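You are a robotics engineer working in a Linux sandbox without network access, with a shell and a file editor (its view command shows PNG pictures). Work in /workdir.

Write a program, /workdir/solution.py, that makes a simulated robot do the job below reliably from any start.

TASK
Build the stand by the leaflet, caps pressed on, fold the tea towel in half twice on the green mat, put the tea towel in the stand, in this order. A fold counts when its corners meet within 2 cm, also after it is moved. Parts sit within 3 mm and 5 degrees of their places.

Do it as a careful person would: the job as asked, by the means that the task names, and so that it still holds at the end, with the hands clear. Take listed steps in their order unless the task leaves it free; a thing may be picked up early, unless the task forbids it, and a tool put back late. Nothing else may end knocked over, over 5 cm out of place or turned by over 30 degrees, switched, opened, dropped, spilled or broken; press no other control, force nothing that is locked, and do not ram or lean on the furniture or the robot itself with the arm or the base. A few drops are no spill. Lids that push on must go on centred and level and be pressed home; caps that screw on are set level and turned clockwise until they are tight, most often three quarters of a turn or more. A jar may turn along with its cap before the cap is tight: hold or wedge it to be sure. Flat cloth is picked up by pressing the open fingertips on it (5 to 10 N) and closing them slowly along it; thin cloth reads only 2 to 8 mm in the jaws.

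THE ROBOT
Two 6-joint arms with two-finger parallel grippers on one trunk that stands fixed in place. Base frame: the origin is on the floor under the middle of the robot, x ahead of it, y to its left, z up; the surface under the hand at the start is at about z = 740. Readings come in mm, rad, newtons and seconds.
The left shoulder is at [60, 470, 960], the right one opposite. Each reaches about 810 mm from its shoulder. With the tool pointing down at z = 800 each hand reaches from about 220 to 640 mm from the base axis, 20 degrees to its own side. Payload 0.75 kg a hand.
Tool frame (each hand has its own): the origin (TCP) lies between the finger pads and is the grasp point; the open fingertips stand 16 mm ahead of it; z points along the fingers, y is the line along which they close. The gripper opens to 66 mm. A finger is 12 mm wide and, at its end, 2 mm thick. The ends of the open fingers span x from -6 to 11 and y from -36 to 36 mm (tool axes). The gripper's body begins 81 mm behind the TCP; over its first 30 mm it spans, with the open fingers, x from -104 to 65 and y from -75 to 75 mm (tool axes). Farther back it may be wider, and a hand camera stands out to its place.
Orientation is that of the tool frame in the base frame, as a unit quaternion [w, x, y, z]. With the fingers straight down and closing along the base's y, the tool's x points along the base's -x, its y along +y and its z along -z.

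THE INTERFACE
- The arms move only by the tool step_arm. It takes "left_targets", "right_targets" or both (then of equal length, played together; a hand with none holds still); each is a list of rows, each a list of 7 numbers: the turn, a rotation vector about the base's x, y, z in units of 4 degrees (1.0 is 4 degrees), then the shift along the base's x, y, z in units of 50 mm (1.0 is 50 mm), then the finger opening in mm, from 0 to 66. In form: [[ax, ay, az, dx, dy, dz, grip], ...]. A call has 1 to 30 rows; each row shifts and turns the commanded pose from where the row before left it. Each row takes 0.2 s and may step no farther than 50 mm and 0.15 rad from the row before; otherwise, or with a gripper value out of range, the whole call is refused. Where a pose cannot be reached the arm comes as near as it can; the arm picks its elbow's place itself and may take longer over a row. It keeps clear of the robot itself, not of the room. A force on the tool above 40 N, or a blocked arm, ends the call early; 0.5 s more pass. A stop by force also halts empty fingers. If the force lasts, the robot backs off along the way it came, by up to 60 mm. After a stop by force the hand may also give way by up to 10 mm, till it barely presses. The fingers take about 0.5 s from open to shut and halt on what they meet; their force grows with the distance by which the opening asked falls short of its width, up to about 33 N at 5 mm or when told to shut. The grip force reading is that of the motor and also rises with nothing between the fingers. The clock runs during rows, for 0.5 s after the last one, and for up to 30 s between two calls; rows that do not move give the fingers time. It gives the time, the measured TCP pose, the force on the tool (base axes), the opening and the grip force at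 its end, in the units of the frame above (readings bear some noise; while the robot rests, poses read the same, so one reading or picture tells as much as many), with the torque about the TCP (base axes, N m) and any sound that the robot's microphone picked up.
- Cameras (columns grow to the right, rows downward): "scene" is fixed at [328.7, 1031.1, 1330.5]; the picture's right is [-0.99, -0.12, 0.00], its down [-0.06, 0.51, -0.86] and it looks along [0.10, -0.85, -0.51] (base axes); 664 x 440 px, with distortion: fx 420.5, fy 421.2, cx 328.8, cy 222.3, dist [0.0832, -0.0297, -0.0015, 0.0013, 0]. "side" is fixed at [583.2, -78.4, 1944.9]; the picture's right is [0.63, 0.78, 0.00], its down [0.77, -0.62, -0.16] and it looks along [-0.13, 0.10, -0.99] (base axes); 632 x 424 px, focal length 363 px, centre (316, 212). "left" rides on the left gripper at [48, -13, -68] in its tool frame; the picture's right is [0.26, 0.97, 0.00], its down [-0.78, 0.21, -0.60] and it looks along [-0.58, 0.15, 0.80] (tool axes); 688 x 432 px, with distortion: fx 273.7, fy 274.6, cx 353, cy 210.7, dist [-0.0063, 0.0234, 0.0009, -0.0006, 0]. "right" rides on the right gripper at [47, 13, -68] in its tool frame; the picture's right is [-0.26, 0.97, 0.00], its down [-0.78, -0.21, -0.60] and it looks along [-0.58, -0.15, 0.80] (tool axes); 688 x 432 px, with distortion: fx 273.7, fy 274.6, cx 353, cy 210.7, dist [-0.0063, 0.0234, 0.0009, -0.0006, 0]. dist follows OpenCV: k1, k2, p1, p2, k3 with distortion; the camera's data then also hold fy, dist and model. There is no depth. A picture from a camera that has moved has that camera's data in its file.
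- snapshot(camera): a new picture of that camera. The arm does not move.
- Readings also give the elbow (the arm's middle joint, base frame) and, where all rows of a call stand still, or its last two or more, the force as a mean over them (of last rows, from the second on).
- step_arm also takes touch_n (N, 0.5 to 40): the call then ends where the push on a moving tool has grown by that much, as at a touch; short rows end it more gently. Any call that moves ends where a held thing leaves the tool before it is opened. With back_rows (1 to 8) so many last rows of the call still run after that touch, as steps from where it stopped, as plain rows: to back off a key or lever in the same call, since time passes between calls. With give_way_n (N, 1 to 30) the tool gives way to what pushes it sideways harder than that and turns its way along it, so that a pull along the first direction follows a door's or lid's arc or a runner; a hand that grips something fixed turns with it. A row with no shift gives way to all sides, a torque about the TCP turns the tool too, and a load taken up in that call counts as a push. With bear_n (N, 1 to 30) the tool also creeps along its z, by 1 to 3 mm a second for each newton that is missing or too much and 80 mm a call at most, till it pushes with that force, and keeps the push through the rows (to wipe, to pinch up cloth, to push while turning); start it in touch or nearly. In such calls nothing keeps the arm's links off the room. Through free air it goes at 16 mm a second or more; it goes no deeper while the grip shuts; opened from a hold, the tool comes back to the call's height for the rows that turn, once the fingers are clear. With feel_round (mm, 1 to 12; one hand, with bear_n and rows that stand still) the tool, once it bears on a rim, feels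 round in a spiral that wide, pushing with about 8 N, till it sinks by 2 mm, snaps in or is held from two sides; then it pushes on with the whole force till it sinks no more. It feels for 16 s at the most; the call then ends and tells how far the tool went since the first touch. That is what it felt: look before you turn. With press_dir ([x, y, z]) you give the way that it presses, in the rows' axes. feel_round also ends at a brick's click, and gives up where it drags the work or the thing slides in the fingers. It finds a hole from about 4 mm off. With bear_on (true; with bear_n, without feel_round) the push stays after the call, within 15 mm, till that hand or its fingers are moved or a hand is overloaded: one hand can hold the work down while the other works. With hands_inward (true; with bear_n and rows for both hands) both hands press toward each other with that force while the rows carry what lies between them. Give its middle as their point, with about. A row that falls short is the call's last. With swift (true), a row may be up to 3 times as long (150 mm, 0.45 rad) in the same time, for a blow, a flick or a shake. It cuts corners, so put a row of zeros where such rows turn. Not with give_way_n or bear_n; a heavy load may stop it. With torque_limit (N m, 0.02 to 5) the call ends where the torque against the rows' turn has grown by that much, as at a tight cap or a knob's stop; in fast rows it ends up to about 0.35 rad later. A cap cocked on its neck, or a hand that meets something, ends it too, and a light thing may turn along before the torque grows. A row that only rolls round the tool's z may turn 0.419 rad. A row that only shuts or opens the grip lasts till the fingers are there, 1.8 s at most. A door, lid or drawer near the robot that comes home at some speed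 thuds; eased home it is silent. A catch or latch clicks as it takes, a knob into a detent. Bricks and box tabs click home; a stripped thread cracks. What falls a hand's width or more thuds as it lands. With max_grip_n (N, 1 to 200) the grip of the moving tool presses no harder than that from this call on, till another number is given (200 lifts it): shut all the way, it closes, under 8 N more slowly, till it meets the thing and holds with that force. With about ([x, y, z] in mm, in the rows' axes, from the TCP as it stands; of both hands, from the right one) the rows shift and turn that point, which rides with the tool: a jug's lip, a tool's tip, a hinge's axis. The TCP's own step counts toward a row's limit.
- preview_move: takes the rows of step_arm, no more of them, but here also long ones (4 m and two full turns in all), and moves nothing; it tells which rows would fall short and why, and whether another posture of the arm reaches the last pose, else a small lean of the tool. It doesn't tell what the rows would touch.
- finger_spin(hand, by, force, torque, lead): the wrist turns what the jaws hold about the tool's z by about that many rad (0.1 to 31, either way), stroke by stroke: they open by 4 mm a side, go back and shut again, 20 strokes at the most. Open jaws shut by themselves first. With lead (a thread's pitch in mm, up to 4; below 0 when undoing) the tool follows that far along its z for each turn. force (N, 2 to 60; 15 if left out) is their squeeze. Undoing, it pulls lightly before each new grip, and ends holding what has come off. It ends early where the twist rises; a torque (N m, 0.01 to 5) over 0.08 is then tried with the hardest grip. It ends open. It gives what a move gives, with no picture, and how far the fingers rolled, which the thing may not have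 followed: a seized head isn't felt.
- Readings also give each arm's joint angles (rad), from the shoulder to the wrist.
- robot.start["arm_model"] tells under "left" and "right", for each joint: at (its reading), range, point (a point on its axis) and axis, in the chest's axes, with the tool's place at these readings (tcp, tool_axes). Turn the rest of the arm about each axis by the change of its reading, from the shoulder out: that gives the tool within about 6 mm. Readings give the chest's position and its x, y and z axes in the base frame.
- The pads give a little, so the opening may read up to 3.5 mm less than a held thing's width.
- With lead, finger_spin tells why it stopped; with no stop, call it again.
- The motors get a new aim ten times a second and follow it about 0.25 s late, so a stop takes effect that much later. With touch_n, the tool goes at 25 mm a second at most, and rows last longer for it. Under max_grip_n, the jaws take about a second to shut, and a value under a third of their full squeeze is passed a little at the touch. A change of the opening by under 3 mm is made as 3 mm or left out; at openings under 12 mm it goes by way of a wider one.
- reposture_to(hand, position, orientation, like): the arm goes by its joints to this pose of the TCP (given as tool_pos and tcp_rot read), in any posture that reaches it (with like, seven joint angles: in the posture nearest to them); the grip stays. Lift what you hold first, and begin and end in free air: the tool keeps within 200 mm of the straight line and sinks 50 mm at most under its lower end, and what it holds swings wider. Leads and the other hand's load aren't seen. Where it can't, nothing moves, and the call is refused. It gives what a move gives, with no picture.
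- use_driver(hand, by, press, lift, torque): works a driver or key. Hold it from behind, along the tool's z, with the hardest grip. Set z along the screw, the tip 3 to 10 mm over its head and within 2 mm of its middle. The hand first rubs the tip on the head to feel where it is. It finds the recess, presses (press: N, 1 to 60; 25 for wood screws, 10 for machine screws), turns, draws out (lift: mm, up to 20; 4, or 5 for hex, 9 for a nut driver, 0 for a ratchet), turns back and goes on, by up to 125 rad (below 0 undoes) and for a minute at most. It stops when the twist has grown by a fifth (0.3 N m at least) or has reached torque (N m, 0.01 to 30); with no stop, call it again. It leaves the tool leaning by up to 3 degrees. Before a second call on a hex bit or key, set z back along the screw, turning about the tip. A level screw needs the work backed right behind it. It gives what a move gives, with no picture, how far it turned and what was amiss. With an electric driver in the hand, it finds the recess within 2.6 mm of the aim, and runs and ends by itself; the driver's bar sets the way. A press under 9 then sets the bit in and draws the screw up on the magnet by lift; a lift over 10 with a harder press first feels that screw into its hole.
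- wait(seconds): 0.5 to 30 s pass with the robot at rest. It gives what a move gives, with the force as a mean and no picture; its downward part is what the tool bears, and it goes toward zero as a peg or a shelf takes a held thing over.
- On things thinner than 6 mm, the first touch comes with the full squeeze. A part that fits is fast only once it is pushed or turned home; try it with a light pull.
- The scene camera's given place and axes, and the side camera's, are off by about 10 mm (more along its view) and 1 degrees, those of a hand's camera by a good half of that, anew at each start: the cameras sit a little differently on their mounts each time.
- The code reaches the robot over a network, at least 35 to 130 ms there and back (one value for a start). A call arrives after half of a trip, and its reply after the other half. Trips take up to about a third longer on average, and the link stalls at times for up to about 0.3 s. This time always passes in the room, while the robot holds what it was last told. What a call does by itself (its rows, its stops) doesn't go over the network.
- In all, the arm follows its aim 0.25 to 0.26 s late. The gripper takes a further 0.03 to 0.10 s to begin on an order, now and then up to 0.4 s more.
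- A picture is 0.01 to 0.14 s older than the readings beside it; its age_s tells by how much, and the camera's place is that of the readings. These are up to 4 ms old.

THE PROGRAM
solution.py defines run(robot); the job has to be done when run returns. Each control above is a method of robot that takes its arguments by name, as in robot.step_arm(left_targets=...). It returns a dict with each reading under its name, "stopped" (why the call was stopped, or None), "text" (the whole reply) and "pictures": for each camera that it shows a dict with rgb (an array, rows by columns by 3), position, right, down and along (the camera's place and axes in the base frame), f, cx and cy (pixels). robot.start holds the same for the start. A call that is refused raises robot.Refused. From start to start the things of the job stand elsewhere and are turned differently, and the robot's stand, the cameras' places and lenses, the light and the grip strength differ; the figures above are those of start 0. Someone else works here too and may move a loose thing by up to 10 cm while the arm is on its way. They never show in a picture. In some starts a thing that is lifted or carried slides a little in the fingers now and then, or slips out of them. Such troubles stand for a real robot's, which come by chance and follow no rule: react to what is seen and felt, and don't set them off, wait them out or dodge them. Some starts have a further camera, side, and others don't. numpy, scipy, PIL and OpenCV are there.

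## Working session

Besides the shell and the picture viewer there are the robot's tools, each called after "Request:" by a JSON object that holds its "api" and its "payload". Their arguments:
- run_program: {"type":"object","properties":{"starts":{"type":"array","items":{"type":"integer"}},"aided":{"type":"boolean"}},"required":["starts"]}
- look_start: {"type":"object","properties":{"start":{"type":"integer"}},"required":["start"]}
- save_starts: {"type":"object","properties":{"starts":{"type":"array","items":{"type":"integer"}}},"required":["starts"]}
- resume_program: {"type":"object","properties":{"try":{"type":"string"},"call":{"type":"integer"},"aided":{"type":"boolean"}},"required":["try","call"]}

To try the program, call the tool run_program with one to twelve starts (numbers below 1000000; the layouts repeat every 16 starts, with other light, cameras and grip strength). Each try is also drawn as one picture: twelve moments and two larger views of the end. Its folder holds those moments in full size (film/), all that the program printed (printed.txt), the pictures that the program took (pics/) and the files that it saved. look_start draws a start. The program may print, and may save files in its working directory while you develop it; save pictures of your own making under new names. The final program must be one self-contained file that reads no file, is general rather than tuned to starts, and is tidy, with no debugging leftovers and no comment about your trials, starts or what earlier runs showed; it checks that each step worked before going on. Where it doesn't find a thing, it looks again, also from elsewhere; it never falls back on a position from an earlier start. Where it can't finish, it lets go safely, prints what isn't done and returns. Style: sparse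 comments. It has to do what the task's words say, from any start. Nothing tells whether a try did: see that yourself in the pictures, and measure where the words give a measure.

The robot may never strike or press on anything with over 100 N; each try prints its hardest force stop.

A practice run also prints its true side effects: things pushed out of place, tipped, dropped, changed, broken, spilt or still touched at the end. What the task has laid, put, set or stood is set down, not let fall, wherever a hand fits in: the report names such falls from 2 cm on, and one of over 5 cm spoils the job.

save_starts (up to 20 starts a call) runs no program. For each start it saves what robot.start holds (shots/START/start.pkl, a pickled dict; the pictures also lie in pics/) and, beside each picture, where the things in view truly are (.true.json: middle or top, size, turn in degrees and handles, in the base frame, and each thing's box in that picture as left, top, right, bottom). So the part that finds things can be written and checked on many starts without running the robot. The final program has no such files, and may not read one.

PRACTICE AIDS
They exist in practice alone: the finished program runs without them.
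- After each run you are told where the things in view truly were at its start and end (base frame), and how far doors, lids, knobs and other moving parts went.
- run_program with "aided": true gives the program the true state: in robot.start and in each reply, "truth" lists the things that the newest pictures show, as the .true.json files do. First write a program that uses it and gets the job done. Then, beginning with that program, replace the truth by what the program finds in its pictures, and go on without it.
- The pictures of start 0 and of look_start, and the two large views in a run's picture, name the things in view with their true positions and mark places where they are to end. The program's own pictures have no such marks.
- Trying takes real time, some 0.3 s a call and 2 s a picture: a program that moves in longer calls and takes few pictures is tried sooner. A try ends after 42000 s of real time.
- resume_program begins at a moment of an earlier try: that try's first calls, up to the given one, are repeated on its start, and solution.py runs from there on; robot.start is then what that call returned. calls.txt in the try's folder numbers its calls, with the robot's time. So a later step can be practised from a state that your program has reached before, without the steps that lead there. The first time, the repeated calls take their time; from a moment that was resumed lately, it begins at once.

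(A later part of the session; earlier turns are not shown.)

```bash
cd /workdir && python3 - <<'E'
p='/workdir/src/b_arm.py'; s=open(p).read()
s=s.replace("""SAG = rad([0.0, 0.13, 0.085, 0.0, 0.0, 0.0])
""","""SAG = rad([0.0, 0.13, 0.085, 0.0, 0.0, 0.0])
GIVE = rad([0.25, 0.25, 0.25, 0.8, 0.6, 0.8])
""")
s=s.replace('''    def natural_heading(''','''    def pushing(self, q, force):
        """The aim with which the arm stands at q and pushes straight down with that force."""
        torque = np.array([(self.fk(q) - self.fk(q + 1e-3 * joint))[2, 3] for joint in np.eye(6)]) * force
        return q + GIVE * torque - self.lag(q, np.clip(torque, -1, 1))

    def natural_heading(''')
open(p,'w').write(s)

p='/workdir/src/g_build.py'; s=open(p).read()
s=s.replace("""        self.slats = [(bar, pose) for bar, pose, _ in find_slats(self.survey(self.left, LEFT_VIEWS), *LEFT_SIDE)]
        say('SLATS', *[(bar.name[0], pose[:3, 3].round()) for bar, pose in self.slats])  #dev""","""        shots = self.survey(self.left, LEFT_VIEWS)
        self.slats, self.caps = find_slats(shots, *LEFT_SIDE), find_caps(shots, *LEFT_SIDE)
        say('SLATS', *['%s(%d,%d,%d)%.2f' % (bar.name[0], *pose[:3, 3], merit) for bar, pose, merit in self.slats], np.array(self.caps).ravel())  #dev""")
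s=s.replace("self.slats, self.built = None, None, [], []","self.slats, self.caps, self.built = None, None, [], [], []")
s=s.replace("""        if not any(kind is bar for kind, _ in self.slats):""","""        if not any(slat[0] is bar for slat in self.slats):""")
s=s.replace("[k for k, (kind, _) in enumerate(self.slats) if kind is bar]","[k for k, slat in enumerate(self.slats) if slat[0] is bar]")
s=s.replace("key=lambda k: norm(self.slats[k][1][:2, 3] - arm.shoulder[:2]))","key=lambda k: (self.slats[k][2] < 0.75, norm(self.slats[k][1][:2, 3] - arm.shoulder[:2])))")
s=s.replace("""                pose, merit = min(found or [(guess, 0)], key""","""                found = [option for option in found if norm(option[0][:2, 3] - centre[:2]) < 130]
                pose, merit = min(found or [(guess, 0)], key""")
s=s.replace("""    def measure(self, arm, bar, guess):""","""    def stand_stays(self, bar, held):
        \"\"\"Whether one more look finds the stand where it was.\"\"\"
        shot = self.look(self.right, apply(self.stand, [-100, 60, 0]), bearing(self.stand[:, 0]) - 0.2, 230, 12, 16, 'check')
        shot = shot.without(bar.shape.corners, shot.tool @ held)
        pose, support = fit(self.stand_shape(), self.stand, [shot], np.array([1, 1, 0.3, 0.1, 0.1, 0.3]))
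        say('   check', support, (inverse(self.stand) @ pose)[:3, 3])  #dev
        return support > 0.5 and norm((pose - self.stand)[:2, 3]) < 1.5

    def measure(self, arm, bar, guess):""")
s=s.replace("""            if attempt:
                self.measure_stand(bar, held)""","""            if attempt or not self.stand_stays(bar, held):
                self.measure_stand(bar, held)""")
s=s.replace("""            seen, support = fit(self.stand_shape(), self.stand, [shot.without(bar.shape.corners, shot.tool @ held)], np.array([1, 1, 1, 0.1, 0.1, 0.3]))
            say('   hover', support, (inverse(self.stand) @ seen)[:3, 3], deg(turn_of(now @ inverse(held))))  #dev
""","")
s=s.replace("shot, now, _ = in_hand('hover')","now, _ = in_hand('hover')").replace("_, held, heights = in_hand","held, heights = in_hand").replace("_, held, _ = in_hand","held, _ = in_hand").replace("return shot, now, apply","return now, apply")
s=s.replace("say('SEAT', heights - spot[2, 3], arm.force)","say('SEAT', heights - spot[2, 3], arm.force, (inverse(self.stand @ spot) @ arm.pose @ held)[:3, 3])")
s+='''
    def measure_cap(self, arm, spot):
        for _ in range(3):
            heading = arm.natural_heading(spot)
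            shots = [self.look(arm, spot, heading, 160, 14, 12, 'cap')]
            found = find_caps(shots, spot[:2] - 130, spot[:2] + 130)
            if not found:
                break
            aimed, spot = spot, min(found, key=lambda cap: norm(cap - spot))
            if norm(aimed - spot) < 25:
                shots.append(self.look(arm, spot, heading - arm.side * 0.5, 190, 14, 38, 'cap'))
                pose, overlap = cap_pose(shots, spot)
                say('CAP', pose[:3, 3], pose[:3, 2], overlap)  #dev
                if overlap > 0.8:
                    return pose
        raise Trouble('a cap is not where it was')

    def take_cap(self, arm, pose, grip):
        width = self.grasp(arm, grip, 38)
        say('TAKE cap', width, (inverse(arm.pose) @ pose)[:3, 3], deg(np.arcsin(grip[2, :2])))  #dev
        if not 19 < width < 25:
            self.let_go(arm)
            raise Trouble(f'the {arm.name} hand missed a cap')
        held = inverse(arm.pose) @ pose
        held[1, 3] = 0
        return held

    def take_upright_cap(self, arm, pose):
        tips = pose[:3, 3] - 4.5 * UP
        grip = leaned(arm, tool_pose(tips + TIP * UP, arm.natural_heading(tips)), pose[:3, 3] + 3 * UP, margin=0.03)
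        return self.take_cap(arm, frame(pose[:3, 3], rz(heading_of(grip))), grip)

    def turn_cap(self, arm, pose):
        """Takes a cap that is not upright with the hand leaning one way and sets it down leaning the other."""
        centre, head = pose[:3, 3], pose[:3, 2]
        heading = bearing(head) if head[2] > -0.9 else arm.natural_heading(centre)
        way = np.sign(toward(heading) @ toward(handy(arm, centre, heading)))
        grip = tool_pose(centre, handy(arm, centre, heading), -way * rad(33))
        grip = leaned(arm, shifted(grip, -9 * grip[:3, 2]), centre, margin=0.03)
        held = self.take_cap(arm, pose, grip)
        tool = tool_pose(SWAP, arm.natural_heading(SWAP) * 0.5, way * rad(35))
        place = frame(SWAP + 13 * UP, (tool @ held)[:3, :3])
        say('TURN', place[:3, 2])  #dev
        self.put(arm, held, place, TABLE + 55)
        return place[:3, 3]

    def pass_cap(self):
        """The left hand stands a cap where the right one reaches it."""
        arm = self.left
        if not self.caps:
            self.survey_slats()
        if not self.caps:
            raise Trouble('no cap was found')
        self.caps.sort(key=lambda spot: -norm(spot - arm.shoulder))
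        spot = self.caps.pop()
        for _ in range(4):
            pose = self.measure_cap(arm, spot)
            if pose[2, 2] > 0.9:
                break
            spot = self.turn_cap(arm, pose)
        else:
            raise Trouble('a cap does not stand upright')
        if norm(pose[:2, 3] - SWAP[:2]) > 35:
            held = self.take_upright_cap(arm, pose)
            pose = frame(SWAP + CAP_HEIGHT / 2 * UP, rz(arm.natural_heading(SWAP)))
            self.put(arm, held, pose, TABLE + 55)
        self.rest(arm)
        return pose[:3, 3]

    def press(self, arm, forces):
        """Pushes straight down with each force in turn, following what gives way."""
        for force in forces:
            q = arm.reading_for(frame(at_height(arm.goal[:3, 3], arm.pose[2, 3]), arm.goal[:3, :3]))
            aim = arm.pushing(q, force)
            stopped = self.send({arm: [(arm.aim + aim) / 2, aim, aim]})
            say('   press', force, (arm.pose - arm.goal)[:3, 3], deg(turn_of(arm.pose @ inverse(arm.goal))), arm.force)  #dev
            if stopped:
                self.resync(arm, arm.pose)
                return
        arm.goal = frame(at_height(arm.goal[:3, 3], arm.pose[2, 3]), arm.goal[:3, :3])

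    def add_cap(self, y):
        arm = self.right
        spot = self.pass_cap()
        held = self.take_upright_cap(arm, self.measure_cap(arm, spot))
        top = apply(self.stand, [-DOWEL_X, y, RED_TOP])
        heading = arm.natural_heading(top)
        shot = self.look(arm, top, heading, 125, 14, 10, 'stub')
        stub, overlap = match(STUB, frame(top), [shot], [red_near(shot, top - 5 * UP, 12)], [2, 2, 0, 0])
        cap = shot.tool @ held
        seen, covers = match(CAP, cap, [shot], [red_near(shot, cap[:3, 3], 15)], [1, 1, 0, 0])
        say('STUB', stub[:3, 3] - top, overlap, 'in hand', (inverse(cap) @ seen)[:3, 3], covers)  #dev
        aim = frame(stub[:3, 3] + CAP_HEIGHT / 2 * UP, rz(heading - arm.side * CAMERA_TURN)) @ inverse(held)
        self.move(arm, raised(aim, 22))
        bias = self.home_in(arm, raised(aim, 4), within=0.3)
        self.shoot(arm, 'hovercap')
        self.sink(arm, [raised(arm.goal, -4)], bias, 1.0)
        arm.goal = aim
        say('   touch', (arm.pose - aim)[:3, 3], arm.force)  #dev
        self.press(arm, [3, 6, 10, 14, 18, 22, 26, 26])
        self.shoot(arm, 'pressed')
        self.press(arm, [3])
        self.let_go(arm)
        seat = apply(self.stand, [-DOWEL_X, y, SLATS_TOP + CAP_HEIGHT / 2])
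        pose = self.measure_cap(arm, seat)
        say('CAPPED', pose[:3, 3] - seat)  #dev
        self.measure_stand()
'''
open(p,'w').write(s)
p='/workdir/dev/e24.py'; s=open(p).read()
s=s.replace("""            job.add(bar, spot)
""","""            job.add(bar, spot)
        for y in (-DOWEL_Y, DOWEL_Y):
            say('CAP START', job.calls)
            job.add_cap(y)
""")
open(p,'w').write(s)
E
python3 dev/build.py dev/devtools.py dev/e24.py
```

```text
(no output)
```

Request:
{"api": "run_program", "payload": {"starts": [0,1,3,6,8,12]}}

```text
start 0: the program ran to its end; ended at 674 s after 402 calls; force stops 0; side effects: none; picture: runs/032_start0/film.png
truly, at the start (base frame, mm): stand middle [499.0, -344.0, 779.0], turned -98.0 degrees; long slat middle [328.0, 432.0, 754.0], turned -87.0 degrees; long slat middle [371.0, 435.0, 754.0], turned -87.0 degrees; long slat middle [414.0, 437.0, 754.0], turned -87.0 degrees; long slat middle [457.0, 440.0, 754.0], turned -87.0 degrees; short slat middle [497.0, 482.0, 754.0], turned -87.0 degrees; short slat middle [540.0, 484.0, 754.0], turned -87.0 degrees; short slat middle [583.0, 486.0, 754.0], turned -87.0 degrees; short slat middle [628.0, 520.0, 754.0], turned 86.0 degrees; price board middle [499.0, -344.0, 778.0], turned -98.0 degrees; dowel cap middle [514.0, 295.0, 758.0], turned -160.0 degrees; dowel cap middle [628.0, 310.0, 758.0], turned -46.0 degrees; tea towel middle [433.0, 32.0, 741.0], its own corners [[327.0, 261.0, 741.0], [262.0, -134.0, 733.0], [532.0, -190.0, 741.0], [599.0, 205.0, 741.0]], 100% lying open; green mat top [485.0, 30.0, 740.0], turned -90.0 degrees; stand top [499.0, -344.0, 752.0], turned -98.0 degrees
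truly, at the end (base frame, mm): stand middle [498.0, -344.0, 779.0], turned -97.0 degrees; long slat middle [486.0, -443.0, 757.0], turned -7.0 degrees; long slat middle [510.0, -245.0, 757.0], turned -7.0 degrees; long slat middle [414.0, 437.0, 754.0], turned -87.0 degrees; long slat middle [457.0, 440.0, 754.0], turned -87.0 degrees; short slat middle [345.0, -1.0, 747.0], turned 0.0 degrees; short slat middle [540.0, 484.0, 754.0], turned -87.0 degrees; short slat middle [583.0, 486.0, 754.0], turned -87.0 degrees; short slat middle [628.0, 520.0, 754.0], turned 86.0 degrees; price board middle [471.0, -532.0, 766.0], turned 173.0 degrees; dowel cap middle [514.0, 295.0, 758.0], turned -160.0 degrees; dowel cap middle [628.0, 310.0, 758.0], turned -46.0 degrees; tea towel middle [429.0, 10.0, 741.0], its own corners [[314.0, 223.0, 741.0], [263.0, -142.0, 734.0], [533.0, -198.0, 741.0], [586.0, 182.0, 741.0]], 98% lying open; green mat top [485.0, 30.0, 740.0], turned -90.0 degrees; stand top [498.0, -344.0, 752.0], turned -97.0 degrees; slat board middle [478.0, 441.0, 744.0], turned -87.0 degrees

start 1: the program ran to its end; ended at 754 s after 430 calls; force stops 0; side effects: none; picture: runs/032_start1/film.png
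truly, at the start (base frame, mm): stand middle [416.0, -447.0, 779.0], turned -88.0 degrees; long slat middle [296.0, 313.0, 755.0], turned -88.0 degrees; long slat middle [339.0, 314.0, 755.0], turned -88.0 degrees; long slat middle [381.0, 316.0, 755.0], turned -88.0 degrees; long slat middle [424.0, 317.0, 755.0], turned -88.0 degrees; short slat middle [466.0, 358.0, 755.0], turned -88.0 degrees; short slat middle [746.0, 321.0, 745.0], turned 77.0 degrees; short slat middle [554.0, 219.0, 755.0], turned -89.0 degrees; short slat middle [638.0, 433.0, 745.0], turned -80.0 degrees; price board middle [416.0, -447.0, 778.0], turned -88.0 degrees; dowel cap middle [470.0, 206.0, 759.0], turned -132.0 degrees; dowel cap middle [596.0, 245.0, 759.0], turned -10.0 degrees; tea towel middle [420.0, -58.0, 741.0], its own corners [[224.0, 101.0, 741.0], [339.0, -283.0, 741.0], [607.0, -213.0, 741.0], [492.0, 171.0, 740.0]], 100% lying open; green mat top [435.0, -70.0, 740.0], turned -90.0 degrees; stand top [416.0, -447.0, 752.0], turned -88.0 degrees
truly, at the end (base frame, mm): stand middle [411.0, -448.0, 779.0], turned -89.0 degrees; long slat middle [414.0, -548.0, 757.0], turned 1.0 degrees; long slat middle [409.0, -347.0, 757.0], turned 1.0 degrees; long slat middle [412.0, -548.0, 779.0], turned 1.0 degrees; long slat middle [408.0, -348.0, 779.0], turned 1.0 degrees; short slat middle [540.0, -444.0, 768.0], turned 91.0 degrees; short slat middle [721.0, 326.0, 745.0], turned 87.0 degrees; short slat middle [281.0, -450.0, 768.0], turned 91.0 degrees; short slat middle [541.0, -445.0, 790.0], turned 91.0 degrees; price board middle [419.0, -635.0, 766.0], turned -179.0 degrees; dowel cap middle [471.0, 207.0, 759.0], turned -132.0 degrees; dowel cap middle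 [596.0, 246.0, 759.0], turned -10.0 degrees; tea towel middle [421.0, -59.0, 741.0], its own corners [[232.0, 101.0, 741.0], [338.0, -282.0, 741.0], [607.0, -213.0, 741.0], [493.0, 171.0, 740.0]], 100% lying open; green mat top [435.0, -70.0, 740.0], turned -90.0 degrees; stand top [411.0, -448.0, 752.0], turned -89.0 degrees; slat board middle [447.0, 317.0, 745.0], turned -88.0 degrees

start 3: the program ran to its end; ended at 1011 s after 635 calls; force stops 0; side effects: none; picture: runs/032_start3/film.png
truly, at the start (base frame, mm): stand middle [405.0, -316.0, 779.0], turned -94.0 degrees; long slat middle [285.0, 445.0, 754.0], turned -90.0 degrees; long slat middle [328.0, 445.0, 754.0], turned -90.0 degrees; long slat middle [371.0, 445.0, 754.0], turned -90.0 degrees; long slat middle [413.0, 445.0, 754.0], turned -90.0 degrees; short slat middle [456.0, 485.0, 754.0], turned -90.0 degrees; short slat middle [499.0, 485.0, 754.0], turned -90.0 degrees; short slat middle [542.0, 485.0, 754.0], turned -90.0 degrees; short slat middle [621.0, 513.0, 751.0], turned -103.0 degrees; price board middle [405.0, -316.0, 778.0], turned -94.0 degrees; dowel cap middle [459.0, 288.0, 758.0], turned 162.0 degrees; dowel cap middle [674.0, 352.0, 749.0], turned -136.0 degrees; tea towel middle [377.0, 69.0, 740.0], its own corners [[295.0, 304.0, 760.0], [210.0, -77.0, 705.0], [453.0, -162.0, 741.0], [559.0, 224.0, 741.0]], 100% lying open; green mat top [435.0, 30.0, 740.0], turned -90.0 degrees; stand top [405.0, -316.0, 752.0], turned -94.0 degrees; slat board middle [435.0, 445.0, 744.0], turned -90.0 degrees
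truly, at the end (base frame, mm): stand middle [400.0, -317.0, 779.0], turned -94.0 degrees; long slat middle [394.0, -416.0, 757.0], turned -4.0 degrees; long slat middle [408.0, -216.0, 757.0], turned -4.0 degrees; long slat middle [393.0, -417.0, 779.0], turned -4.0 degrees; long slat middle [407.0, -217.0, 779.0], turned -4.0 degrees; short slat middle [529.0, -326.0, 768.0], turned 86.0 degrees; short slat middle [270.0, -307.0, 768.0], turned 86.0 degrees; short slat middle [529.0, -327.0, 790.0], turned 86.0 degrees; short slat middle [270.0, -307.0, 790.0], turned -94.0 degrees; price board middle [387.0, -507.0, 766.0], turned 176.0 degrees; dowel cap middle [459.0, 288.0, 758.0], turned 162.0 degrees; dowel cap middle [674.0, 352.0, 749.0], turned -136.0 degrees; tea towel middle [374.0, 43.0, 740.0], its own corners [[285.0, 275.0, 741.0], [211.0, -103.0, 706.0], [455.0, -183.0, 741.0], [547.0, 205.0, 741.0]], 100% lying open; green mat top [435.0, 30.0, 740.0], turned -90.0 degrees; stand top [400.0, -317.0, 752.0], turned -94.0 degrees; slat board middle [435.0, 445.0, 744.0], turned -90.0 degrees

start 6: the program ran to its end; ended at 708 s after 432 calls; force stops 0; side effects: none; picture: runs/032_start6/film.png
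truly, at the start (base frame, mm): stand middle [431.0, -323.0, 779.0], turned -76.0 degrees; long slat middle [296.0, 456.0, 754.0], turned -89.0 degrees; long slat middle [339.0, 457.0, 754.0], turned -89.0 degrees; long slat middle [382.0, 378.0, 754.0], turned 90.0 degrees; long slat middle [424.0, 458.0, 754.0], turned -89.0 degrees; short slat middle [467.0, 499.0, 754.0], turned -89.0 degrees; short slat middle [513.0, 545.0, 754.0], turned 90.0 degrees; short slat middle [552.0, 500.0, 754.0], turned -89.0 degrees; short slat middle [674.0, 524.0, 745.0], turned 80.0 degrees; price board middle [431.0, -323.0, 778.0], turned -76.0 degrees; dowel cap middle [503.0, 283.0, 751.0], turned 13.0 degrees; dowel cap middle [606.0, 349.0, 758.0], turned -93.0 degrees; tea towel middle [361.0, 25.0, 740.0], its own corners [[247.0, 251.0, 741.0], [213.0, -147.0, 708.0], [467.0, -194.0, 741.0], [520.0, 204.0, 741.0]], 100% lying open; green mat top [435.0, 30.0, 740.0], turned -90.0 degrees; stand top [431.0, -323.0, 752.0], turned -76.0 degrees
truly, at the end (base frame, mm): stand middle [428.0, -323.0, 779.0], turned -77.0 degrees; long slat middle [451.0, -421.0, 757.0], turned 14.0 degrees; long slat middle [406.0, -225.0, 757.0], turned 13.0 degrees; long slat middle [451.0, -420.0, 779.0], turned -167.0 degrees; long slat middle [405.0, -225.0, 779.0], turned 13.0 degrees; short slat middle [556.0, -294.0, 768.0], turned 103.0 degrees; short slat middle [302.0, -352.0, 768.0], turned -77.0 degrees; short slat middle [555.0, -294.0, 790.0], turned 103.0 degrees; short slat middle [687.0, 441.0, 745.0], turned 76.0 degrees; price board middle [474.0, -508.0, 766.0], turned -166.0 degrees; dowel cap middle [503.0, 283.0, 751.0], turned 13.0 degrees; dowel cap middle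 [606.0, 349.0, 758.0], turned -93.0 degrees; tea towel middle [356.0, 2.0, 741.0], its own corners [[226.0, 199.0, 741.0], [210.0, -149.0, 711.0], [468.0, -199.0, 741.0], [497.0, 184.0, 741.0]], 93% lying open; green mat top [435.0, 30.0, 740.0], turned -90.0 degrees; stand top [428.0, -323.0, 752.0], turned -77.0 degrees; slat board middle [446.0, 459.0, 744.0], turned -89.0 degrees

start 8: the program ran to its end; ended at 620 s after 378 calls; force stops 0; side effects: none; picture: runs/032_start8/film.png
truly, at the start (base frame, mm): stand middle [429.0, -386.0, 779.0], turned -69.0 degrees; long slat middle [285.0, 395.0, 754.0], turned -90.0 degrees; long slat middle [328.0, 395.0, 754.0], turned -90.0 degrees; long slat middle [731.0, 380.0, 745.0], turned 57.0 degrees; long slat middle [413.0, 395.0, 754.0], turned -90.0 degrees; short slat middle [456.0, 435.0, 754.0], turned -90.0 degrees; short slat middle [500.0, 463.0, 754.0], turned -95.0 degrees; short slat middle [542.0, 435.0, 754.0], turned -90.0 degrees; short slat middle [585.0, 435.0, 754.0], turned -90.0 degrees; price board middle [429.0, -386.0, 778.0], turned -69.0 degrees; dowel cap middle [480.0, 270.0, 758.0], turned -90.0 degrees; dowel cap middle [523.0, 274.0, 758.0], turned 10.0 degrees; tea towel middle [408.0, -51.0, 741.0], its own corners [[208.0, 103.0, 737.0], [332.0, -279.0, 741.0], [599.0, -202.0, 741.0], [474.0, 179.0, 741.0]], 100% lying open; green mat top [435.0, -20.0, 740.0], turned -90.0 degrees; stand top [429.0, -386.0, 752.0], turned -69.0 degrees; slat board middle [435.0, 395.0, 744.0], turned -90.0 degrees
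truly, at the end (base frame, mm): stand middle [427.0, -387.0, 779.0], turned -69.0 degrees; long slat middle [464.0, -481.0, 757.0], turned 21.0 degrees; long slat middle [392.0, -293.0, 757.0], turned 21.0 degrees; long slat middle [731.0, 380.0, 745.0], turned 57.0 degrees; long slat middle [413.0, 395.0, 754.0], turned -90.0 degrees; short slat middle [549.0, -340.0, 768.0], turned 111.0 degrees; short slat middle [341.0, 2.0, 747.0], turned 0.0 degrees; short slat middle [542.0, 435.0, 754.0], turned -90.0 degrees; short slat middle [585.0, 435.0, 754.0], turned -90.0 degrees; price board middle [494.0, -564.0, 766.0], turned -159.0 degrees; dowel cap middle [480.0, 270.0, 758.0], turned -90.0 degrees; dowel cap middle [523.0, 274.0, 758.0], turned 10.0 degrees; tea towel middle [407.0, -49.0, 741.0], its own corners [[208.0, 99.0, 739.0], [328.0, -272.0, 741.0], [596.0, -202.0, 741.0], [471.0, 180.0, 741.0]], 100% lying open; green mat top [435.0, -20.0, 740.0], turned -90.0 degrees; stand top [427.0, -387.0, 752.0], turned -69.0 degrees; slat board middle [435.0, 395.0, 744.0], turned -90.0 degrees

start 12: the program ran to its end; ended at 843 s after 508 calls; force stops 0; side effects: none; picture: runs/032_start12/film.png
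truly, at the start (base frame, mm): stand middle [481.0, -457.0, 779.0], turned -79.0 degrees; long slat middle [315.0, 302.0, 745.0], turned 96.0 degrees; long slat middle [391.0, 348.0, 754.0], turned -82.0 degrees; long slat middle [434.0, 354.0, 754.0], turned -82.0 degrees; long slat middle [476.0, 360.0, 754.0], turned -82.0 degrees; short slat middle [513.0, 406.0, 754.0], turned -82.0 degrees; short slat middle [555.0, 412.0, 754.0], turned -82.0 degrees; short slat middle [597.0, 418.0, 754.0], turned -82.0 degrees; short slat middle [680.0, 393.0, 751.0], turned -69.0 degrees; price board middle [481.0, -457.0, 778.0], turned -79.0 degrees; dowel cap middle [575.0, 238.0, 758.0], turned -51.0 degrees; dowel cap middle [651.0, 239.0, 758.0], turned 46.0 degrees; tea towel middle [481.0, -37.0, 741.0], its own corners [[408.0, 201.0, 757.0], [288.0, -178.0, 741.0], [550.0, -270.0, 741.0], [668.0, 111.0, 741.0]], 100% lying open; green mat top [485.0, -70.0, 740.0], turned -90.0 degrees; stand top [481.0, -457.0, 752.0], turned -79.0 degrees; slat board middle [497.0, 363.0, 744.0], turned -82.0 degrees
truly, at the end (base frame, mm): stand middle [474.0, -458.0, 779.0], turned -79.0 degrees; long slat middle [494.0, -556.0, 757.0], turned -169.0 degrees; long slat middle [456.0, -359.0, 757.0], turned 11.0 degrees; long slat middle [494.0, -556.0, 779.0], turned 11.0 degrees; long slat middle [456.0, -360.0, 779.0], turned 11.0 degrees; short slat middle [602.0, -434.0, 768.0], turned 101.0 degrees; short slat middle [347.0, -482.0, 768.0], turned 101.0 degrees; short slat middle [603.0, -434.0, 790.0], turned 101.0 degrees; short slat middle [348.0, -483.0, 790.0], turned 101.0 degrees; price board middle [514.0, -646.0, 766.0], turned -169.0 degrees; dowel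 cap middle [575.0, 238.0, 758.0], turned -51.0 degrees; dowel cap middle [651.0, 239.0, 758.0], turned 46.0 degrees; tea towel middle [478.0, -40.0, 741.0], its own corners [[396.0, 192.0, 753.0], [288.0, -179.0, 741.0], [549.0, -272.0, 741.0], [660.0, 113.0, 741.0]], 100% lying open; green mat top [485.0, -70.0, 740.0], turned -90.0 degrees; stand top [474.0, -458.0, 752.0], turned -79.0 degrees; slat board middle [497.0, 363.0, 744.0], turned -82.0 degrees
```

```bash
cd /workdir; for s in 0 1 3 6 8 12; do echo "== $s"; grep "PECK\|SEAT\|DRAG\|COVERED\|STOP\|Trouble\|Error\|board\|SLATS" runs/032_start$s/log.txt | grep -v "^  File\|raise" | cut -c1-150; done
```

```text
== 0
SLATS l(330,430,747)0.99 l(373,433,746)0.99 l(458,437,747)0.99 l(416,435,747)0.99 s(584,483,746)0.97 s(541,481,747)0.97 s(499,479,747)0.97 s(630,517,7
   board [ 499.17 -345.97  749.6 ] 0.7671646 0.46
BAR price board [ 499.17 -345.97  749.6 ] 82.25 0.77 1
TAKE right price board 6.8 [-0.39 -1.42 44.74] [-0.  0.]
PECK long slat (0, 0) [-8.44 -8.71] [ 1.06 -0.37 -8.97  1.06  0.18 -8.67]
SEAT [ 2.28 -1.29] [-1.8  0.7  6.5] [ 0.76 -0.12  0.66]
PECK long slat (0, 0) [-6.28 -7.63] [-0.5  -0.36 -5.8  -0.51  0.09 -7.64]
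SEAT [-1.71  1.69] [-1.4 -1.3  4.7] [-1.65  0.32  0.02]
PECK short slat (0, 0) [-0.04 -2.44] [-0.08 -0.42 -0.39 -0.09 -0.05 -2.38]
PECK short slat (1, 1.7) [4.05 2.61] [-3.2   3.56  3.95 -3.21  4.39  2.71]
PECK short slat (0, 0) [-0.17 -1.84] [-0.38  1.27 -0.18 -0.39  0.98 -1.65]
PECK short slat (0, 0) [ 4.09 -0.11] [-1.38  0.78  4.14 -1.42  2.56  0.34]
PECK short slat (2, 0) [1.7  3.61] [0.65 2.19 1.7  0.62 5.06 3.57]
PECK short slat (-2, 0) [0.53 0.88] [ 0.54 -0.68  0.36  0.54  0.51  0.91]
<run_path>.Trouble: a short slat does not go on its dowels
== 1
SLATS l(294,312,748)0.99 l(337,312,747)0.99 l(423,314,746)0.99 l(380,313,747)0.98 s(553,214,746)0.95 s(746,314,735)0.95 s(465,354,746)0.95 s(640,428,7
   board [ 408.81 -449.8   751.61] 0.7575282 0.44
BAR price board [ 408.81 -449.8   751.61] 91.06 0.76 1
TAKE right price board 7.0 [ 0.26 -1.27 46.5 ] [-0.  0.]
PECK long slat (0, 0) [-8.07 -7.51] [-0.19  0.11 -7.92 -0.19 -0.72 -7.27]
SEAT [-1.54  1.6 ] [-3.2 -0.4 10.1] [-1.93 -0.99  0.15]
PECK long slat (0, 0) [-8.23 -7.31] [ 0.69 -0.01 -7.65  0.69  0.58 -6.87]
SEAT [ 0.32 -3.32] [-1.9 -0.3  8.1] [ 1.86 -0.01 -1.36]
PECK short slat (0, 0) [-8.06 -9.32] [ 0.78  0.7  -7.71  0.77  0.63 -9.22]
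SEAT [ 0.51 -2.17] [ 0.7 -1.1  3.5] [ 1.22  0.9  -0.77]
PECK short slat (0, 0) [-6.93 -9.17] [ 0.13  0.6  -6.9   0.11  1.35 -9.04]
SEAT [ 0.35 -4.76] [-0.1 -1.4 10.6] [ 0.61  1.53 -1.96]
PECK long slat (0, 0) [-8.68 -8.4 ] [ 0.5   0.39 -8.4   0.5   0.69 -8.36]
SEAT [ 2.17 -1.9 ] [-2.7  0.8 10.9] [2.56 0.64 0.08]
PECK long slat (1, 1.7) [-7.08 -8.37] [-0.4  -0.14 -6.92 -0.4   1.32 -7.97]
SEAT [-2.08  2.05] [-3.8 -1.1 14.5] [-0.52  0.44  0.26]
PECK short slat (0, 0) [-6.9  -8.61] [ 1.05  1.03 -6.39  1.04  0.93 -8.1 ]
SEAT [ 2.23 -0.67] [-1.4 -1.4  6.4] [2.32 1.45 0.6 ]
DRAG [746.68 314.59 747.44] 15
DRAG [730.31 317.85 747.5 ] 30
    guess = self.board if bar is BOARD else self.pass_slat(bar)
<run_path>.Trouble: the left hand missed a short slat
== 3
SLATS l(321,445,749)0.99 l(364,446,749)0.99 l(278,445,749)0.99 l(407,446,749)0.99 s(449,486,749)0.95 s(492,486,748)0.95 s(535,486,748)0.94 s(614,514,7
   board [ 400.15 -313.66  753.06] 0.79346454 0.39
BAR price board [ 400.15 -313.66  753.06] 86.31 0.79 1
TAKE right price board 7.1 [-1.84 -1.63 45.8 ] [-0.  0.]
PECK long slat (0, 0) [-9.41 -7.95] [ 0.5  -0.32 -9.36  0.49 -0.31 -7.46]
SEAT [ 12.41 -12.  ] [ 0.  -0.1  7.7] [-1.89 -0.16  0.43]
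PECK long slat (1, 1.7) [-7.94 -7.2 ] [-0.28 -0.82 -7.79 -0.28 -1.43 -6.53]
SEAT [ 1.76 -2.02] [-5.3 -3.  15.6] [-0.5  -1.36  0.09]
PECK long slat (0, 0) [ -0.86 -11.91] [ -0.87   0.92  -0.92  -1.09  -0.49 -11.46]
PECK long slat (1, 1.7) [-7.76 -8.05] [-1.   -1.74 -7.87 -1.   -1.37 -7.63]
SEAT [ 0.23 -2.45] [-2.5 -3.2  9.5] [-0.62 -1.26 -0.59]
PECK short slat (0, 0) [-9.79 -4.81] [ 0.22  0.5  -9.46  0.15  0.41 -4.34]
SEAT [ 0.11 -1.25] [-2.   0.4  5.8] [ 0.17  0.56 -0.61]
PECK short slat (0, 0) [-9.13 -7.51] [ 0.29  0.93 -9.26  0.28  1.53 -7.55]
SEAT [ 1.37 -1.78] [-1.9  0.3  9.4] [-0.52  0.56 -0.06]
PECK long slat (0, 0) [-9.41 -9.54] [ 0.28  0.17 -9.4   0.28  0.52 -9.37]
SEAT [ 0.68 -1.29] [-2.4 -0.5 11.2] [ 0.21  0.25 -0.14]
PECK long slat (0, 0) [-7.78 -9.14] [ 0.5   0.18 -7.37  0.49  0.25 -8.82]
SEAT [ 0.82 -1.09] [-1.9 -0.6  6.7] [ 1.76 -0.02  0.27]
PECK short slat (0, 0) [-7.43 -7.52] [-0.87 -0.72 -7.32 -0.87 -0.07 -7.28]
SEAT [-0.23 -0.11] [-1.2 -0.5  5.5] [-0.36 -0.43 -0.16]
PECK short slat (0, 0) [-5.63 -9.9 ] [-0.31 -1.6  -5.47 -0.36 -0.39 -9.87]
SEAT [-4.3   2.19] [0.1 1.  2.3] [ 1.38 -0.97 -0.99]
   board [ 385.58 -504.42  741.58] 0.84848 0.34
BAR price board [ 385.58 -504.42  741.58] 175.48 0.85 1
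TAKE right price board 7.1 [-5.95  0.37 48.84] [-0.  0.]
   board [ 381.41 -504.63  741.28] 0.83715147 0.34
BAR price board [ 381.41 -504.63  741.28] 176.03 0.84 1
TAKE right price board 7.1 [-6.15  0.04 47.89] [-0.  0.]
   board [ 381.99 -504.07  741.43] 0.8457701 0.35
BAR price board [ 381.99 -504.07  741.43] 176.52 0.85 1
TAKE right price board 7.1 [-5.11  0.25 48.35] [-0.  0.]
<run_path>.Trouble: a price board does not go on its dowels
== 6
SLATS l(298,455,748)0.99 l(340,455,748)0.99 l(383,375,748)0.99 l(426,455,748)0.99 s(469,496,747)0.97 s(515,542,747)0.96 s(554,497,747)0.94 s(675,519,7
   board [ 427.24 -326.94  750.83] 0.78829086 0.44
BAR price board [ 427.24 -326.94  750.83] 103.33 0.79 1
TAKE right price board 7.0 [ 0.15 -0.47 45.8 ] [-0.  0.]
PECK long slat (0, 0) [-9.23 -7.91] [-1.21 -1.37 -8.81 -1.22 -0.29 -7.52]
SEAT [-0.76  1.33] [-2.2 -1.6  7.5] [-2.84 -0.32 -0.21]
PECK long slat (0, 0) [-7.96 -7.75] [-0.    0.18 -7.83 -0.    1.07 -7.88]
SEAT [ 1.05 -0.17] [-4.1 -2.5 11. ] [ 0.19 -0.97  0.3 ]
PECK short slat (0, 0) [-8.04 -8.98] [ 0.57 -0.22 -8.09  0.57 -0.36 -9.02]
SEAT [ 0.81 -0.89] [-1.6 -0.3  4. ] [ 0.9  -0.37 -0.44]
PECK short slat (0, 0) [-8.5  -9.01] [-1.02 -0.22 -8.41 -1.03 -0.59 -9.1 ]
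SEAT [ 1.45 -1.66] [-0.9 -1.3 11.3] [-1.08 -0.6  -0.26]
PECK long slat (0, 0) [-7.9  -8.35] [ 1.   -0.06 -8.41  1.   -0.65 -8.57]
SEAT [ 0.65 -0.87] [-0.7 -0.8  7.6] [ 1.1   0.48 -0.4 ]
PECK long slat (1, 1.7) [-11.    -4.23] [  0.3   -0.3  -11.12   0.21  -1.48  -4.31]
SEAT [ 0.85 -0.18] [-3.5 -2.8 10. ] [ 0.26 -1.13 -0.1 ]
PECK short slat (0, 0) [-7.23 -7.9 ] [ 0.25 -0.66 -7.31  0.25 -0.26 -8.28]
SEAT [ 0.64 -1.42] [-1.4 -0.5  5.7] [ 1.11 -0.29 -0.68]
    guess = self.board if bar is BOARD else self.pass_slat(bar)
<run_path>.Trouble: the left hand missed a short slat
== 8
SLATS l(298,394,750)0.99 l(340,394,750)0.99 l(426,393,750)0.98 s(470,432,749)0.96 s(514,460,749)0.96 s(555,431,749)0.95 s(599,431,749)0.95 l(745,375,7
   board [ 437.18 -390.55  750.44] 0.33531207 0.33
BAR price board [ 437.18 -390.55  750.44] 109.15 0.34 1
   board [ 436.02 -390.75  750.4 ] 0.827751 0.48
BAR price board [ 436.02 -390.75  750.4 ] 110.36 0.83 1
TAKE right price board 7.0 [-0.42 -1.42 44.55] [-0.  0.]
PECK long slat (0, 0) [-8.09 -8.45] [-0.36 -0.93 -8.04 -0.36 -0.06 -8.4 ]
SEAT [-0.15  0.55] [-3.2 -1.3  9.3] [-1.1  -0.92  0.58]
PECK long slat (0, 0) [-8.47 -8.34] [-0.9  -0.57 -7.81 -0.9   0.31 -7.8 ]
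SEAT [0.6  1.43] [-3.1 -1.7  8.6] [-1.39  1.2   1.28]
PECK short slat (0, 0) [1.87 0.86] [-0.13  2.1   1.35 -0.13  1.42  0.86]
PECK short slat (0, 0) [ -6.1  -10.79] [ -0.1    0.05  -6.11  -0.14  -1.04 -10.23]
SEAT [2.65 1.11] [-3.8 -2.9  8.2] [0.4  0.23 2.03]
PECK short slat (0, 0) [ 11.37 -29.48] [  1.82   0.38  11.44  -2.29   0.48 -28.89]
PECK short slat (1, 1.7) [ 10.97 -27.85] [  0.28   0.35  10.84  -3.42   0.4  -27.46]
PECK short slat (0, 0) [  2.94 -12.38] [  0.72   1.59   3.14   0.16   0.83 -11.71]
PECK short slat (0, 0) [  4.   -14.45] [ -0.81   0.22   3.99  -1.64   1.23 -14.15]
<run_path>.Trouble: a short slat does not go on its dowels
== 12
SLATS l(316,298,740)0.99 l(478,354,750)0.99 l(435,349,750)0.99 l(393,343,750)0.99 s(515,399,750)0.97 s(558,405,750)0.97 s(600,410,750)0.96 s(683,384,7
   board [ 471.05 -463.86  752.01] 0.7309607 0.36
BAR price board [ 471.05 -463.86  752.01] 100.36 0.73 1
TAKE right price board 6.8 [-0.25 -1.   46.26] [-0.  0.]
PECK long slat (0, 0) [-5.75 -8.12] [-1.19  0.14 -6.13 -1.2   0.62 -8.61]
SEAT [0.09 0.27] [-1.3 -0.3  8.3] [0.37 0.6  0.04]
PECK long slat (0, 0) [ -5.08 -11.09] [ -0.11  -0.92  -5.24  -0.18  -1.   -11.36]
SEAT [ 0.35 -0.59] [-2.3 -0.6  6.8] [-0.87  1.06 -0.33]
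PECK short slat (0, 0) [-7.35 -8.49] [ 0.34  0.11 -7.66  0.34 -0.04 -8.75]
SEAT [0.26 0.35] [-1.5 -0.4  5.9] [ 0.15 -0.4   0.19]
PECK short slat (0, 0) [-7.72 -7.21] [-0.27 -0.13 -7.99 -0.27  0.35 -7.17]
SEAT [ 0.15 -0.56] [-1.8  1.  13.1] [-1.06  0.45 -0.28]
PECK long slat (0, 0) [-7.41 -7.12] [-0.14  0.55 -7.75 -0.14 -0.55 -7.3 ]
SEAT [-0.48  0.12] [-0.7  0.5  5.5] [ 1.73  1.14 -0.43]
PECK long slat (0, 0) [-7.04 -7.82] [-0.7   0.68 -7.02 -0.71 -0.25 -7.99]
SEAT [ 0.53 -0.68] [-1.4 -0.4  8.4] [ 1.51 -0.15 -0.15]
PECK short slat (0, 0) [-5.68 -8.82] [-0.32 -0.75 -6.16 -0.35 -0.2  -9.43]
SEAT [1.61 0.04] [0.9 0.  4. ] [-0.18 -0.12  0.69]
PECK short slat (0, 0) [-5.63 -9.85] [-0.45 -0.46 -5.7  -0.49  0.09 -9.85]
SEAT [ 0.22 -0.64] [-2.6  0.2 13.5] [ 0.45  0.76 -0.27]
   board [ 501.97 -651.44  739.62] 0.87837034 0.28
BAR price board [ 501.97 -651.44  739.62] 9.99 0.88 1
TAKE right price board 6.8 [-2.6  -1.61 47.74] [-0.  0.]
   board [ 498.55 -654.73  739.58] 0.8753425 0.31
BAR price board [ 498.55 -654.73  739.58] 10.16 0.88 1
TAKE right price board 6.8 [-1.7  -0.94 47.46] [-0.  0.]
   board [ 499.52 -656.42  740.21] 0.90316814 0.31
BAR price board [ 499.52 -656.42  740.21] 10.12 0.9 1
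TAKE right price board 6.8 [-2.23 -0.66 47.56] [-0.  0.]
<run_path>.Trouble: a price board does not go on its dowels
```

```bash
cd /workdir && awk '/BUILT 2/{f=1} f' runs/032_start0/log.txt | grep -v "shot\|settle" | cut -c1-140 | head -90
```

```text
BUILT 2 1.0
BAR short slat [499.61 479.5  747.37] 92.85 0.98 2
TAKE left short slat 16.9 [ 0.3  -0.48 17.32] [-0.  0.]
BAR short slat [346.26   7.33 741.31] 178.51 0.88 1
TAKE right short slat 16.9 [-4.09  2.08 16.52] [-0.  0.]
HELD [-4.09  0.03 16.56] -0.65 [0.15 0.  ] 0.8333571
      pivot 0.4 0.46
   check 0.73349893 [ 0.4  -0.08 -0.19]
      pivot 0.32 0.36
      home [ 2.67 -1.09 -0.05 -0.15] [1 1 1 0 1 0]
      home [ 0.74  0.63 -0.75 -0.15] [1 1 1 0 1 0]
      home [-1.39  0.39 -4.95 -0.39] [0 1 1 0 1 1]
      home [ 0.39  0.06  0.87 -0.14] [0 0 0 0 0 0]
   at [ 0.16 -0.67  5.49  0.16 -0.16  4.79]
      pivot 0.24 0.34
PECK short slat (0, 0) [-0.04 -2.44] [-0.08 -0.42 -0.39 -0.09 -0.05 -2.38]
      pivot 0.2 0.37
STAND [ 496.91 -346.76  750.19] -7.38 0.77399045 moved [ 0.18 -0.12 -0.16] [-0.03 -0.   -0.05]
      pivot 1.2 0.34
STAND [ 496.68 -346.68  750.12] -7.35 0.68327403 moved [-0.25  0.05 -0.08] [0.01 0.02 0.03]
BAR short slat [343.94   1.   741.06] -0.22 0.94 1
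TAKE right short slat 16.9 [-2.77  2.77 17.02] [-0.  0.]
HELD [-2.77 -0.16 17.03] -0.39 [0.08 0.  ] 0.9431366
      pivot 0.04 0.45
   check 0.7456206 [ 0.41  0.03 -0.12]
      pivot 0.04 0.38
      home [ 3.03 -0.7  -2.56 -0.14] [1 1 1 0 1 0]
      home [-2.24  1.12 -8.06 -0.12] [1 1 1 0 1 1]
      home [ 0.93 -0.09  0.04 -0.22] [0 1 1 0 1 0]
      home [-0.52 -0.35 -0.96 -0.21] [0 0 0 0 0 0]
   at [-2.21  0.94  7.15 -2.21  1.69  6.8 ]
      pivot 0.08 0.35
PECK short slat (1, 1.7) [4.05 2.61] [-3.2   3.56  3.95 -3.21  4.39  2.71]
      pivot 2.24 0.38
STAND [ 497.   -346.63  750.16] -7.36 0.8289833 moved [0.32 0.09 0.04] [-0.02  0.01 -0.01]
      pivot 4.24 0.37
STAND [ 496.79 -347.01  750.12] -7.36 0.6717274 moved [-0.17 -0.41 -0.03] [ 0.01  0.03 -0.01]
BAR short slat [344.18   4.95 741.41] -0.17 0.85 1
TAKE right short slat 16.9 [-1.11  1.33 18.76] [-0.  0.]
HELD [-1.11 -0.09 18.82] -0.21 [-0.07  0.  ] 0.92954224
      pivot 0.16 0.44
   check 0.73228055 [ 0.37  0.22 -0.18]
      pivot -0.0 0.39
      home [ 3.41  1.4  -1.35 -0.38] [1 1 1 0 1 1]
      home [-0.46  0.   -0.54  0.11] [0 0 0 0 0 0]
   at [-0.15  0.57  6.74 -0.15  0.19  6.36]
      pivot 0.04 0.36
PECK short slat (0, 0) [-0.17 -1.84] [-0.38  1.27 -0.18 -0.39  0.98 -1.65]
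      pivot 0.04 0.39
STAND [ 496.81 -346.87  749.64] -7.39 0.8474638 moved [ 0.01  0.14 -0.48] [-0.03 -0.   -0.02]
      pivot 0.04 0.39
      home [ 3.67 -0.71 -1.34 -0.5 ] [1 1 1 0 1 1]
      home [-1.35  1.83 -4.33  0.16] [1 1 1 0 1 0]
      home [-0.8  -0.18 -2.42 -0.32] [0 1 1 0 1 1]
      home [-0.25 -0.76 -0.41  0.  ] [1 0 0 0 0 0]
      home [ 0.37  0.17  1.78 -0.33] [0 0 0 0 0 1]
      home [ 1.86 -0.01  1.69  0.08] [0 1 1 0 1 0]
      home [-0.07 -0.53 -0.6  -0.39] [0 0 0 0 0 1]
      home [ 1.98 -0.6   2.8  -0.08] [0 1 1 0 1 0]
      home [-0.29 -0.94 -1.9  -0.15] [1 0 0 0 0 0]
      home [ 2.39  2.03  2.9  -0.32] [1 1 1 0 1 1]
      home [ 0.87 -0.1  -0.29  0.1 ] [0 0 0 0 0 0]
   at [ 0.13 -0.78  7.83  0.11 -1.09  4.76]
      pivot 0.28 0.37
PECK short slat (0, 0) [ 4.09 -0.11] [-1.38  0.78  4.14 -1.42  2.56  0.34]
      pivot 0.8 0.4
STAND [ 496.89 -346.93  749.79] -7.4 0.849075 moved [ 0.08 -0.05  0.15] [-0.02  0.01 -0.01]
      pivot 0.8 0.39
      home [ 2.15  0.65 -2.97 -0.49] [1 1 1 0 1 1]
      home [ 1.91 -0.61  0.02  0.08] [1 1 1 0 1 0]
      home [-0.89  0.93 -3.47 -0.07] [1 1 1 0 1 0]
      home [ 0.52 -0.8   2.22 -0.5 ] [1 1 1 0 1 1]
      home [-1.96 -0.02 -6.28 -0.15] [0 1 1 0 1 0]
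      home [-1.54  0.44 -5.18 -0.48] [0 1 1 0 1 1]
      home [2.51 1.03 4.9  0.3 ] [1 1 1 0 1 0]
      home [ 0.04  1.75  0.4  -0.09] [1 0 0 0 0 0]
      home [ 1.98  0.74  3.49 -0.67] [1 1 1 0 1 1]
      home [-0.42  0.74 -1.21 -0.34] [0 0 0 0 0 0]
   at [0.62 1.99 5.95 0.6  3.13 8.45]
      pivot 0.8 0.36
PECK short slat (2, 0) [1.7  3.61] [0.65 2.19 1.7  0.62 5.06 3.57]
      pivot 0.8 0.38
STAND [ 496.82 -346.64  749.95] -7.36 0.8397079 moved [-0.11  0.27  0.16] [-0.02  0.01  0.03]
      pivot 0.84 0.39
      home [ 2.05  2.27 -2.   -0.47] [1 1 1 0 1 1]
      home [-0.7  -2.11 -4.71  0.02] [1 1 1 0 1 1]
      home [ 1.27 -0.57  0.68 -0.15] [1 1 1 0 1 0]
      home [ 0.66 -0.85 -1.71 -0.63] [1 0 0 0 0 1]
      home [ 0.33 -0.26 -2.72 -0.06] [0 1 1 0 1 0]
      home [-0.2   0.29 -4.52 -0.47] [0 1 1 0 1 1]
```

```bash
cd /workdir && awk '/BUILT 3/{f=1} f' runs/032_start8/log.txt | grep -v "shot\|settle\|home" | cut -c1-140 | head -50
```

```text
BUILT 3 1.0
BAR short slat [514.25 460.26 750.3 ] 84.45 0.97 2
TAKE left short slat 17.0 [ 0.76  1.75 15.99] [-0.  0.]
BAR short slat [347.51   0.5  741.53] 179.68 0.77 1
BAR short slat [352.46  -1.53 749.88] -0.28 0.73 1
TAKE right short slat 16.7 [ 0.16 -0.19 12.48] [-0.  0.]
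HELD [ 0.16  0.38 12.48] -0.22 [-0. -0.] 0.2982227
      pivot 5.52 0.48
   check 0.731062 [-0.57  0.16  0.07]
      pivot 5.36 0.31
   at [0.16 0.25 8.57 0.13 0.21 5.45]
      pivot -5.12 0.49
PECK short slat (0, 0) [ 11.37 -29.48] [  1.82   0.38  11.44  -2.29   0.48 -28.89]
      pivot -5.2 0.53
STAND [ 435.12 -391.26  749.88] 20.32 0.677521 moved [0.18 0.04 0.09] [-0.01 -0.01  0.02]
BAR short slat [345.19   0.99 741.93] 0.06 0.77 1
BAR short slat [349.9   -1.01 749.35] 0.01 0.77 1
TAKE right short slat 16.7 [-1.68  1.16 12.24] [-0.  0.]
HELD [-1.68  0.45 12.24] -0.41 [ 0.05 -0.  ] 0.32442987
      pivot 5.52 0.48
   check 0.786675 [-0.59  0.21  0.08]
      pivot 5.36 0.33
   at [-0.76  1.94  9.77 -0.8   2.45  6.06]
      pivot -4.04 0.38
PECK short slat (1, 1.7) [ 10.97 -27.85] [  0.28   0.35  10.84  -3.42   0.4  -27.46]
      pivot -4.12 0.39
STAND [ 435.25 -391.82  749.89] 20.51 0.75153947 moved [-0.07 -0.58  0.01] [ 0.01 -0.03  0.19]
BAR short slat [346.6    0.23 742.09] 2.16 0.78 1
BAR short slat [347.47   0.22 743.11] 2.21 0.77 1
TAKE right short slat 17.0 [ 0.58  0.2  15.89] [-0.  0.]
HELD [ 0.58  0.86 15.97] -0.15 [-0.35  0.  ] 0.8304265
      pivot 0.28 0.51
   check 0.7731775 [-0.73  0.45  0.07]
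      pivot 0.16 0.35
   at [ 0.14  1.03  6.82  0.12 -0.67  4.08]
      pivot -3.28 0.41
PECK short slat (0, 0) [  2.94 -12.38] [  0.72   1.59   3.14   0.16   0.83 -11.71]
      pivot -5.28 0.4
STAND [ 434.45 -391.67  749.78] 20.45 0.82107025 moved [-0.7   0.43 -0.11] [ 0.01  0.   -0.06]
      pivot -5.2 0.42
   at [-0.65 -0.29  6.41 -0.67 -0.23  3.37]
      pivot -9.6 0.42
PECK short slat (0, 0) [  4.   -14.45] [ -0.81   0.22   3.99  -1.64   1.23 -14.15]
      pivot -9.4 0.44
STAND [ 435.06 -391.52  749.9 ] 20.44 0.7321271 moved [ 0.62 -0.07  0.11] [ 0.01 -0.04 -0.01]
Traceback (most recent call last):
  File "solution.py", line 1500, in run
    job.add(bar, spot)
    ~~~~~~~^^^^^^^^^^^
  File "solution.py", line 1342, in add
```

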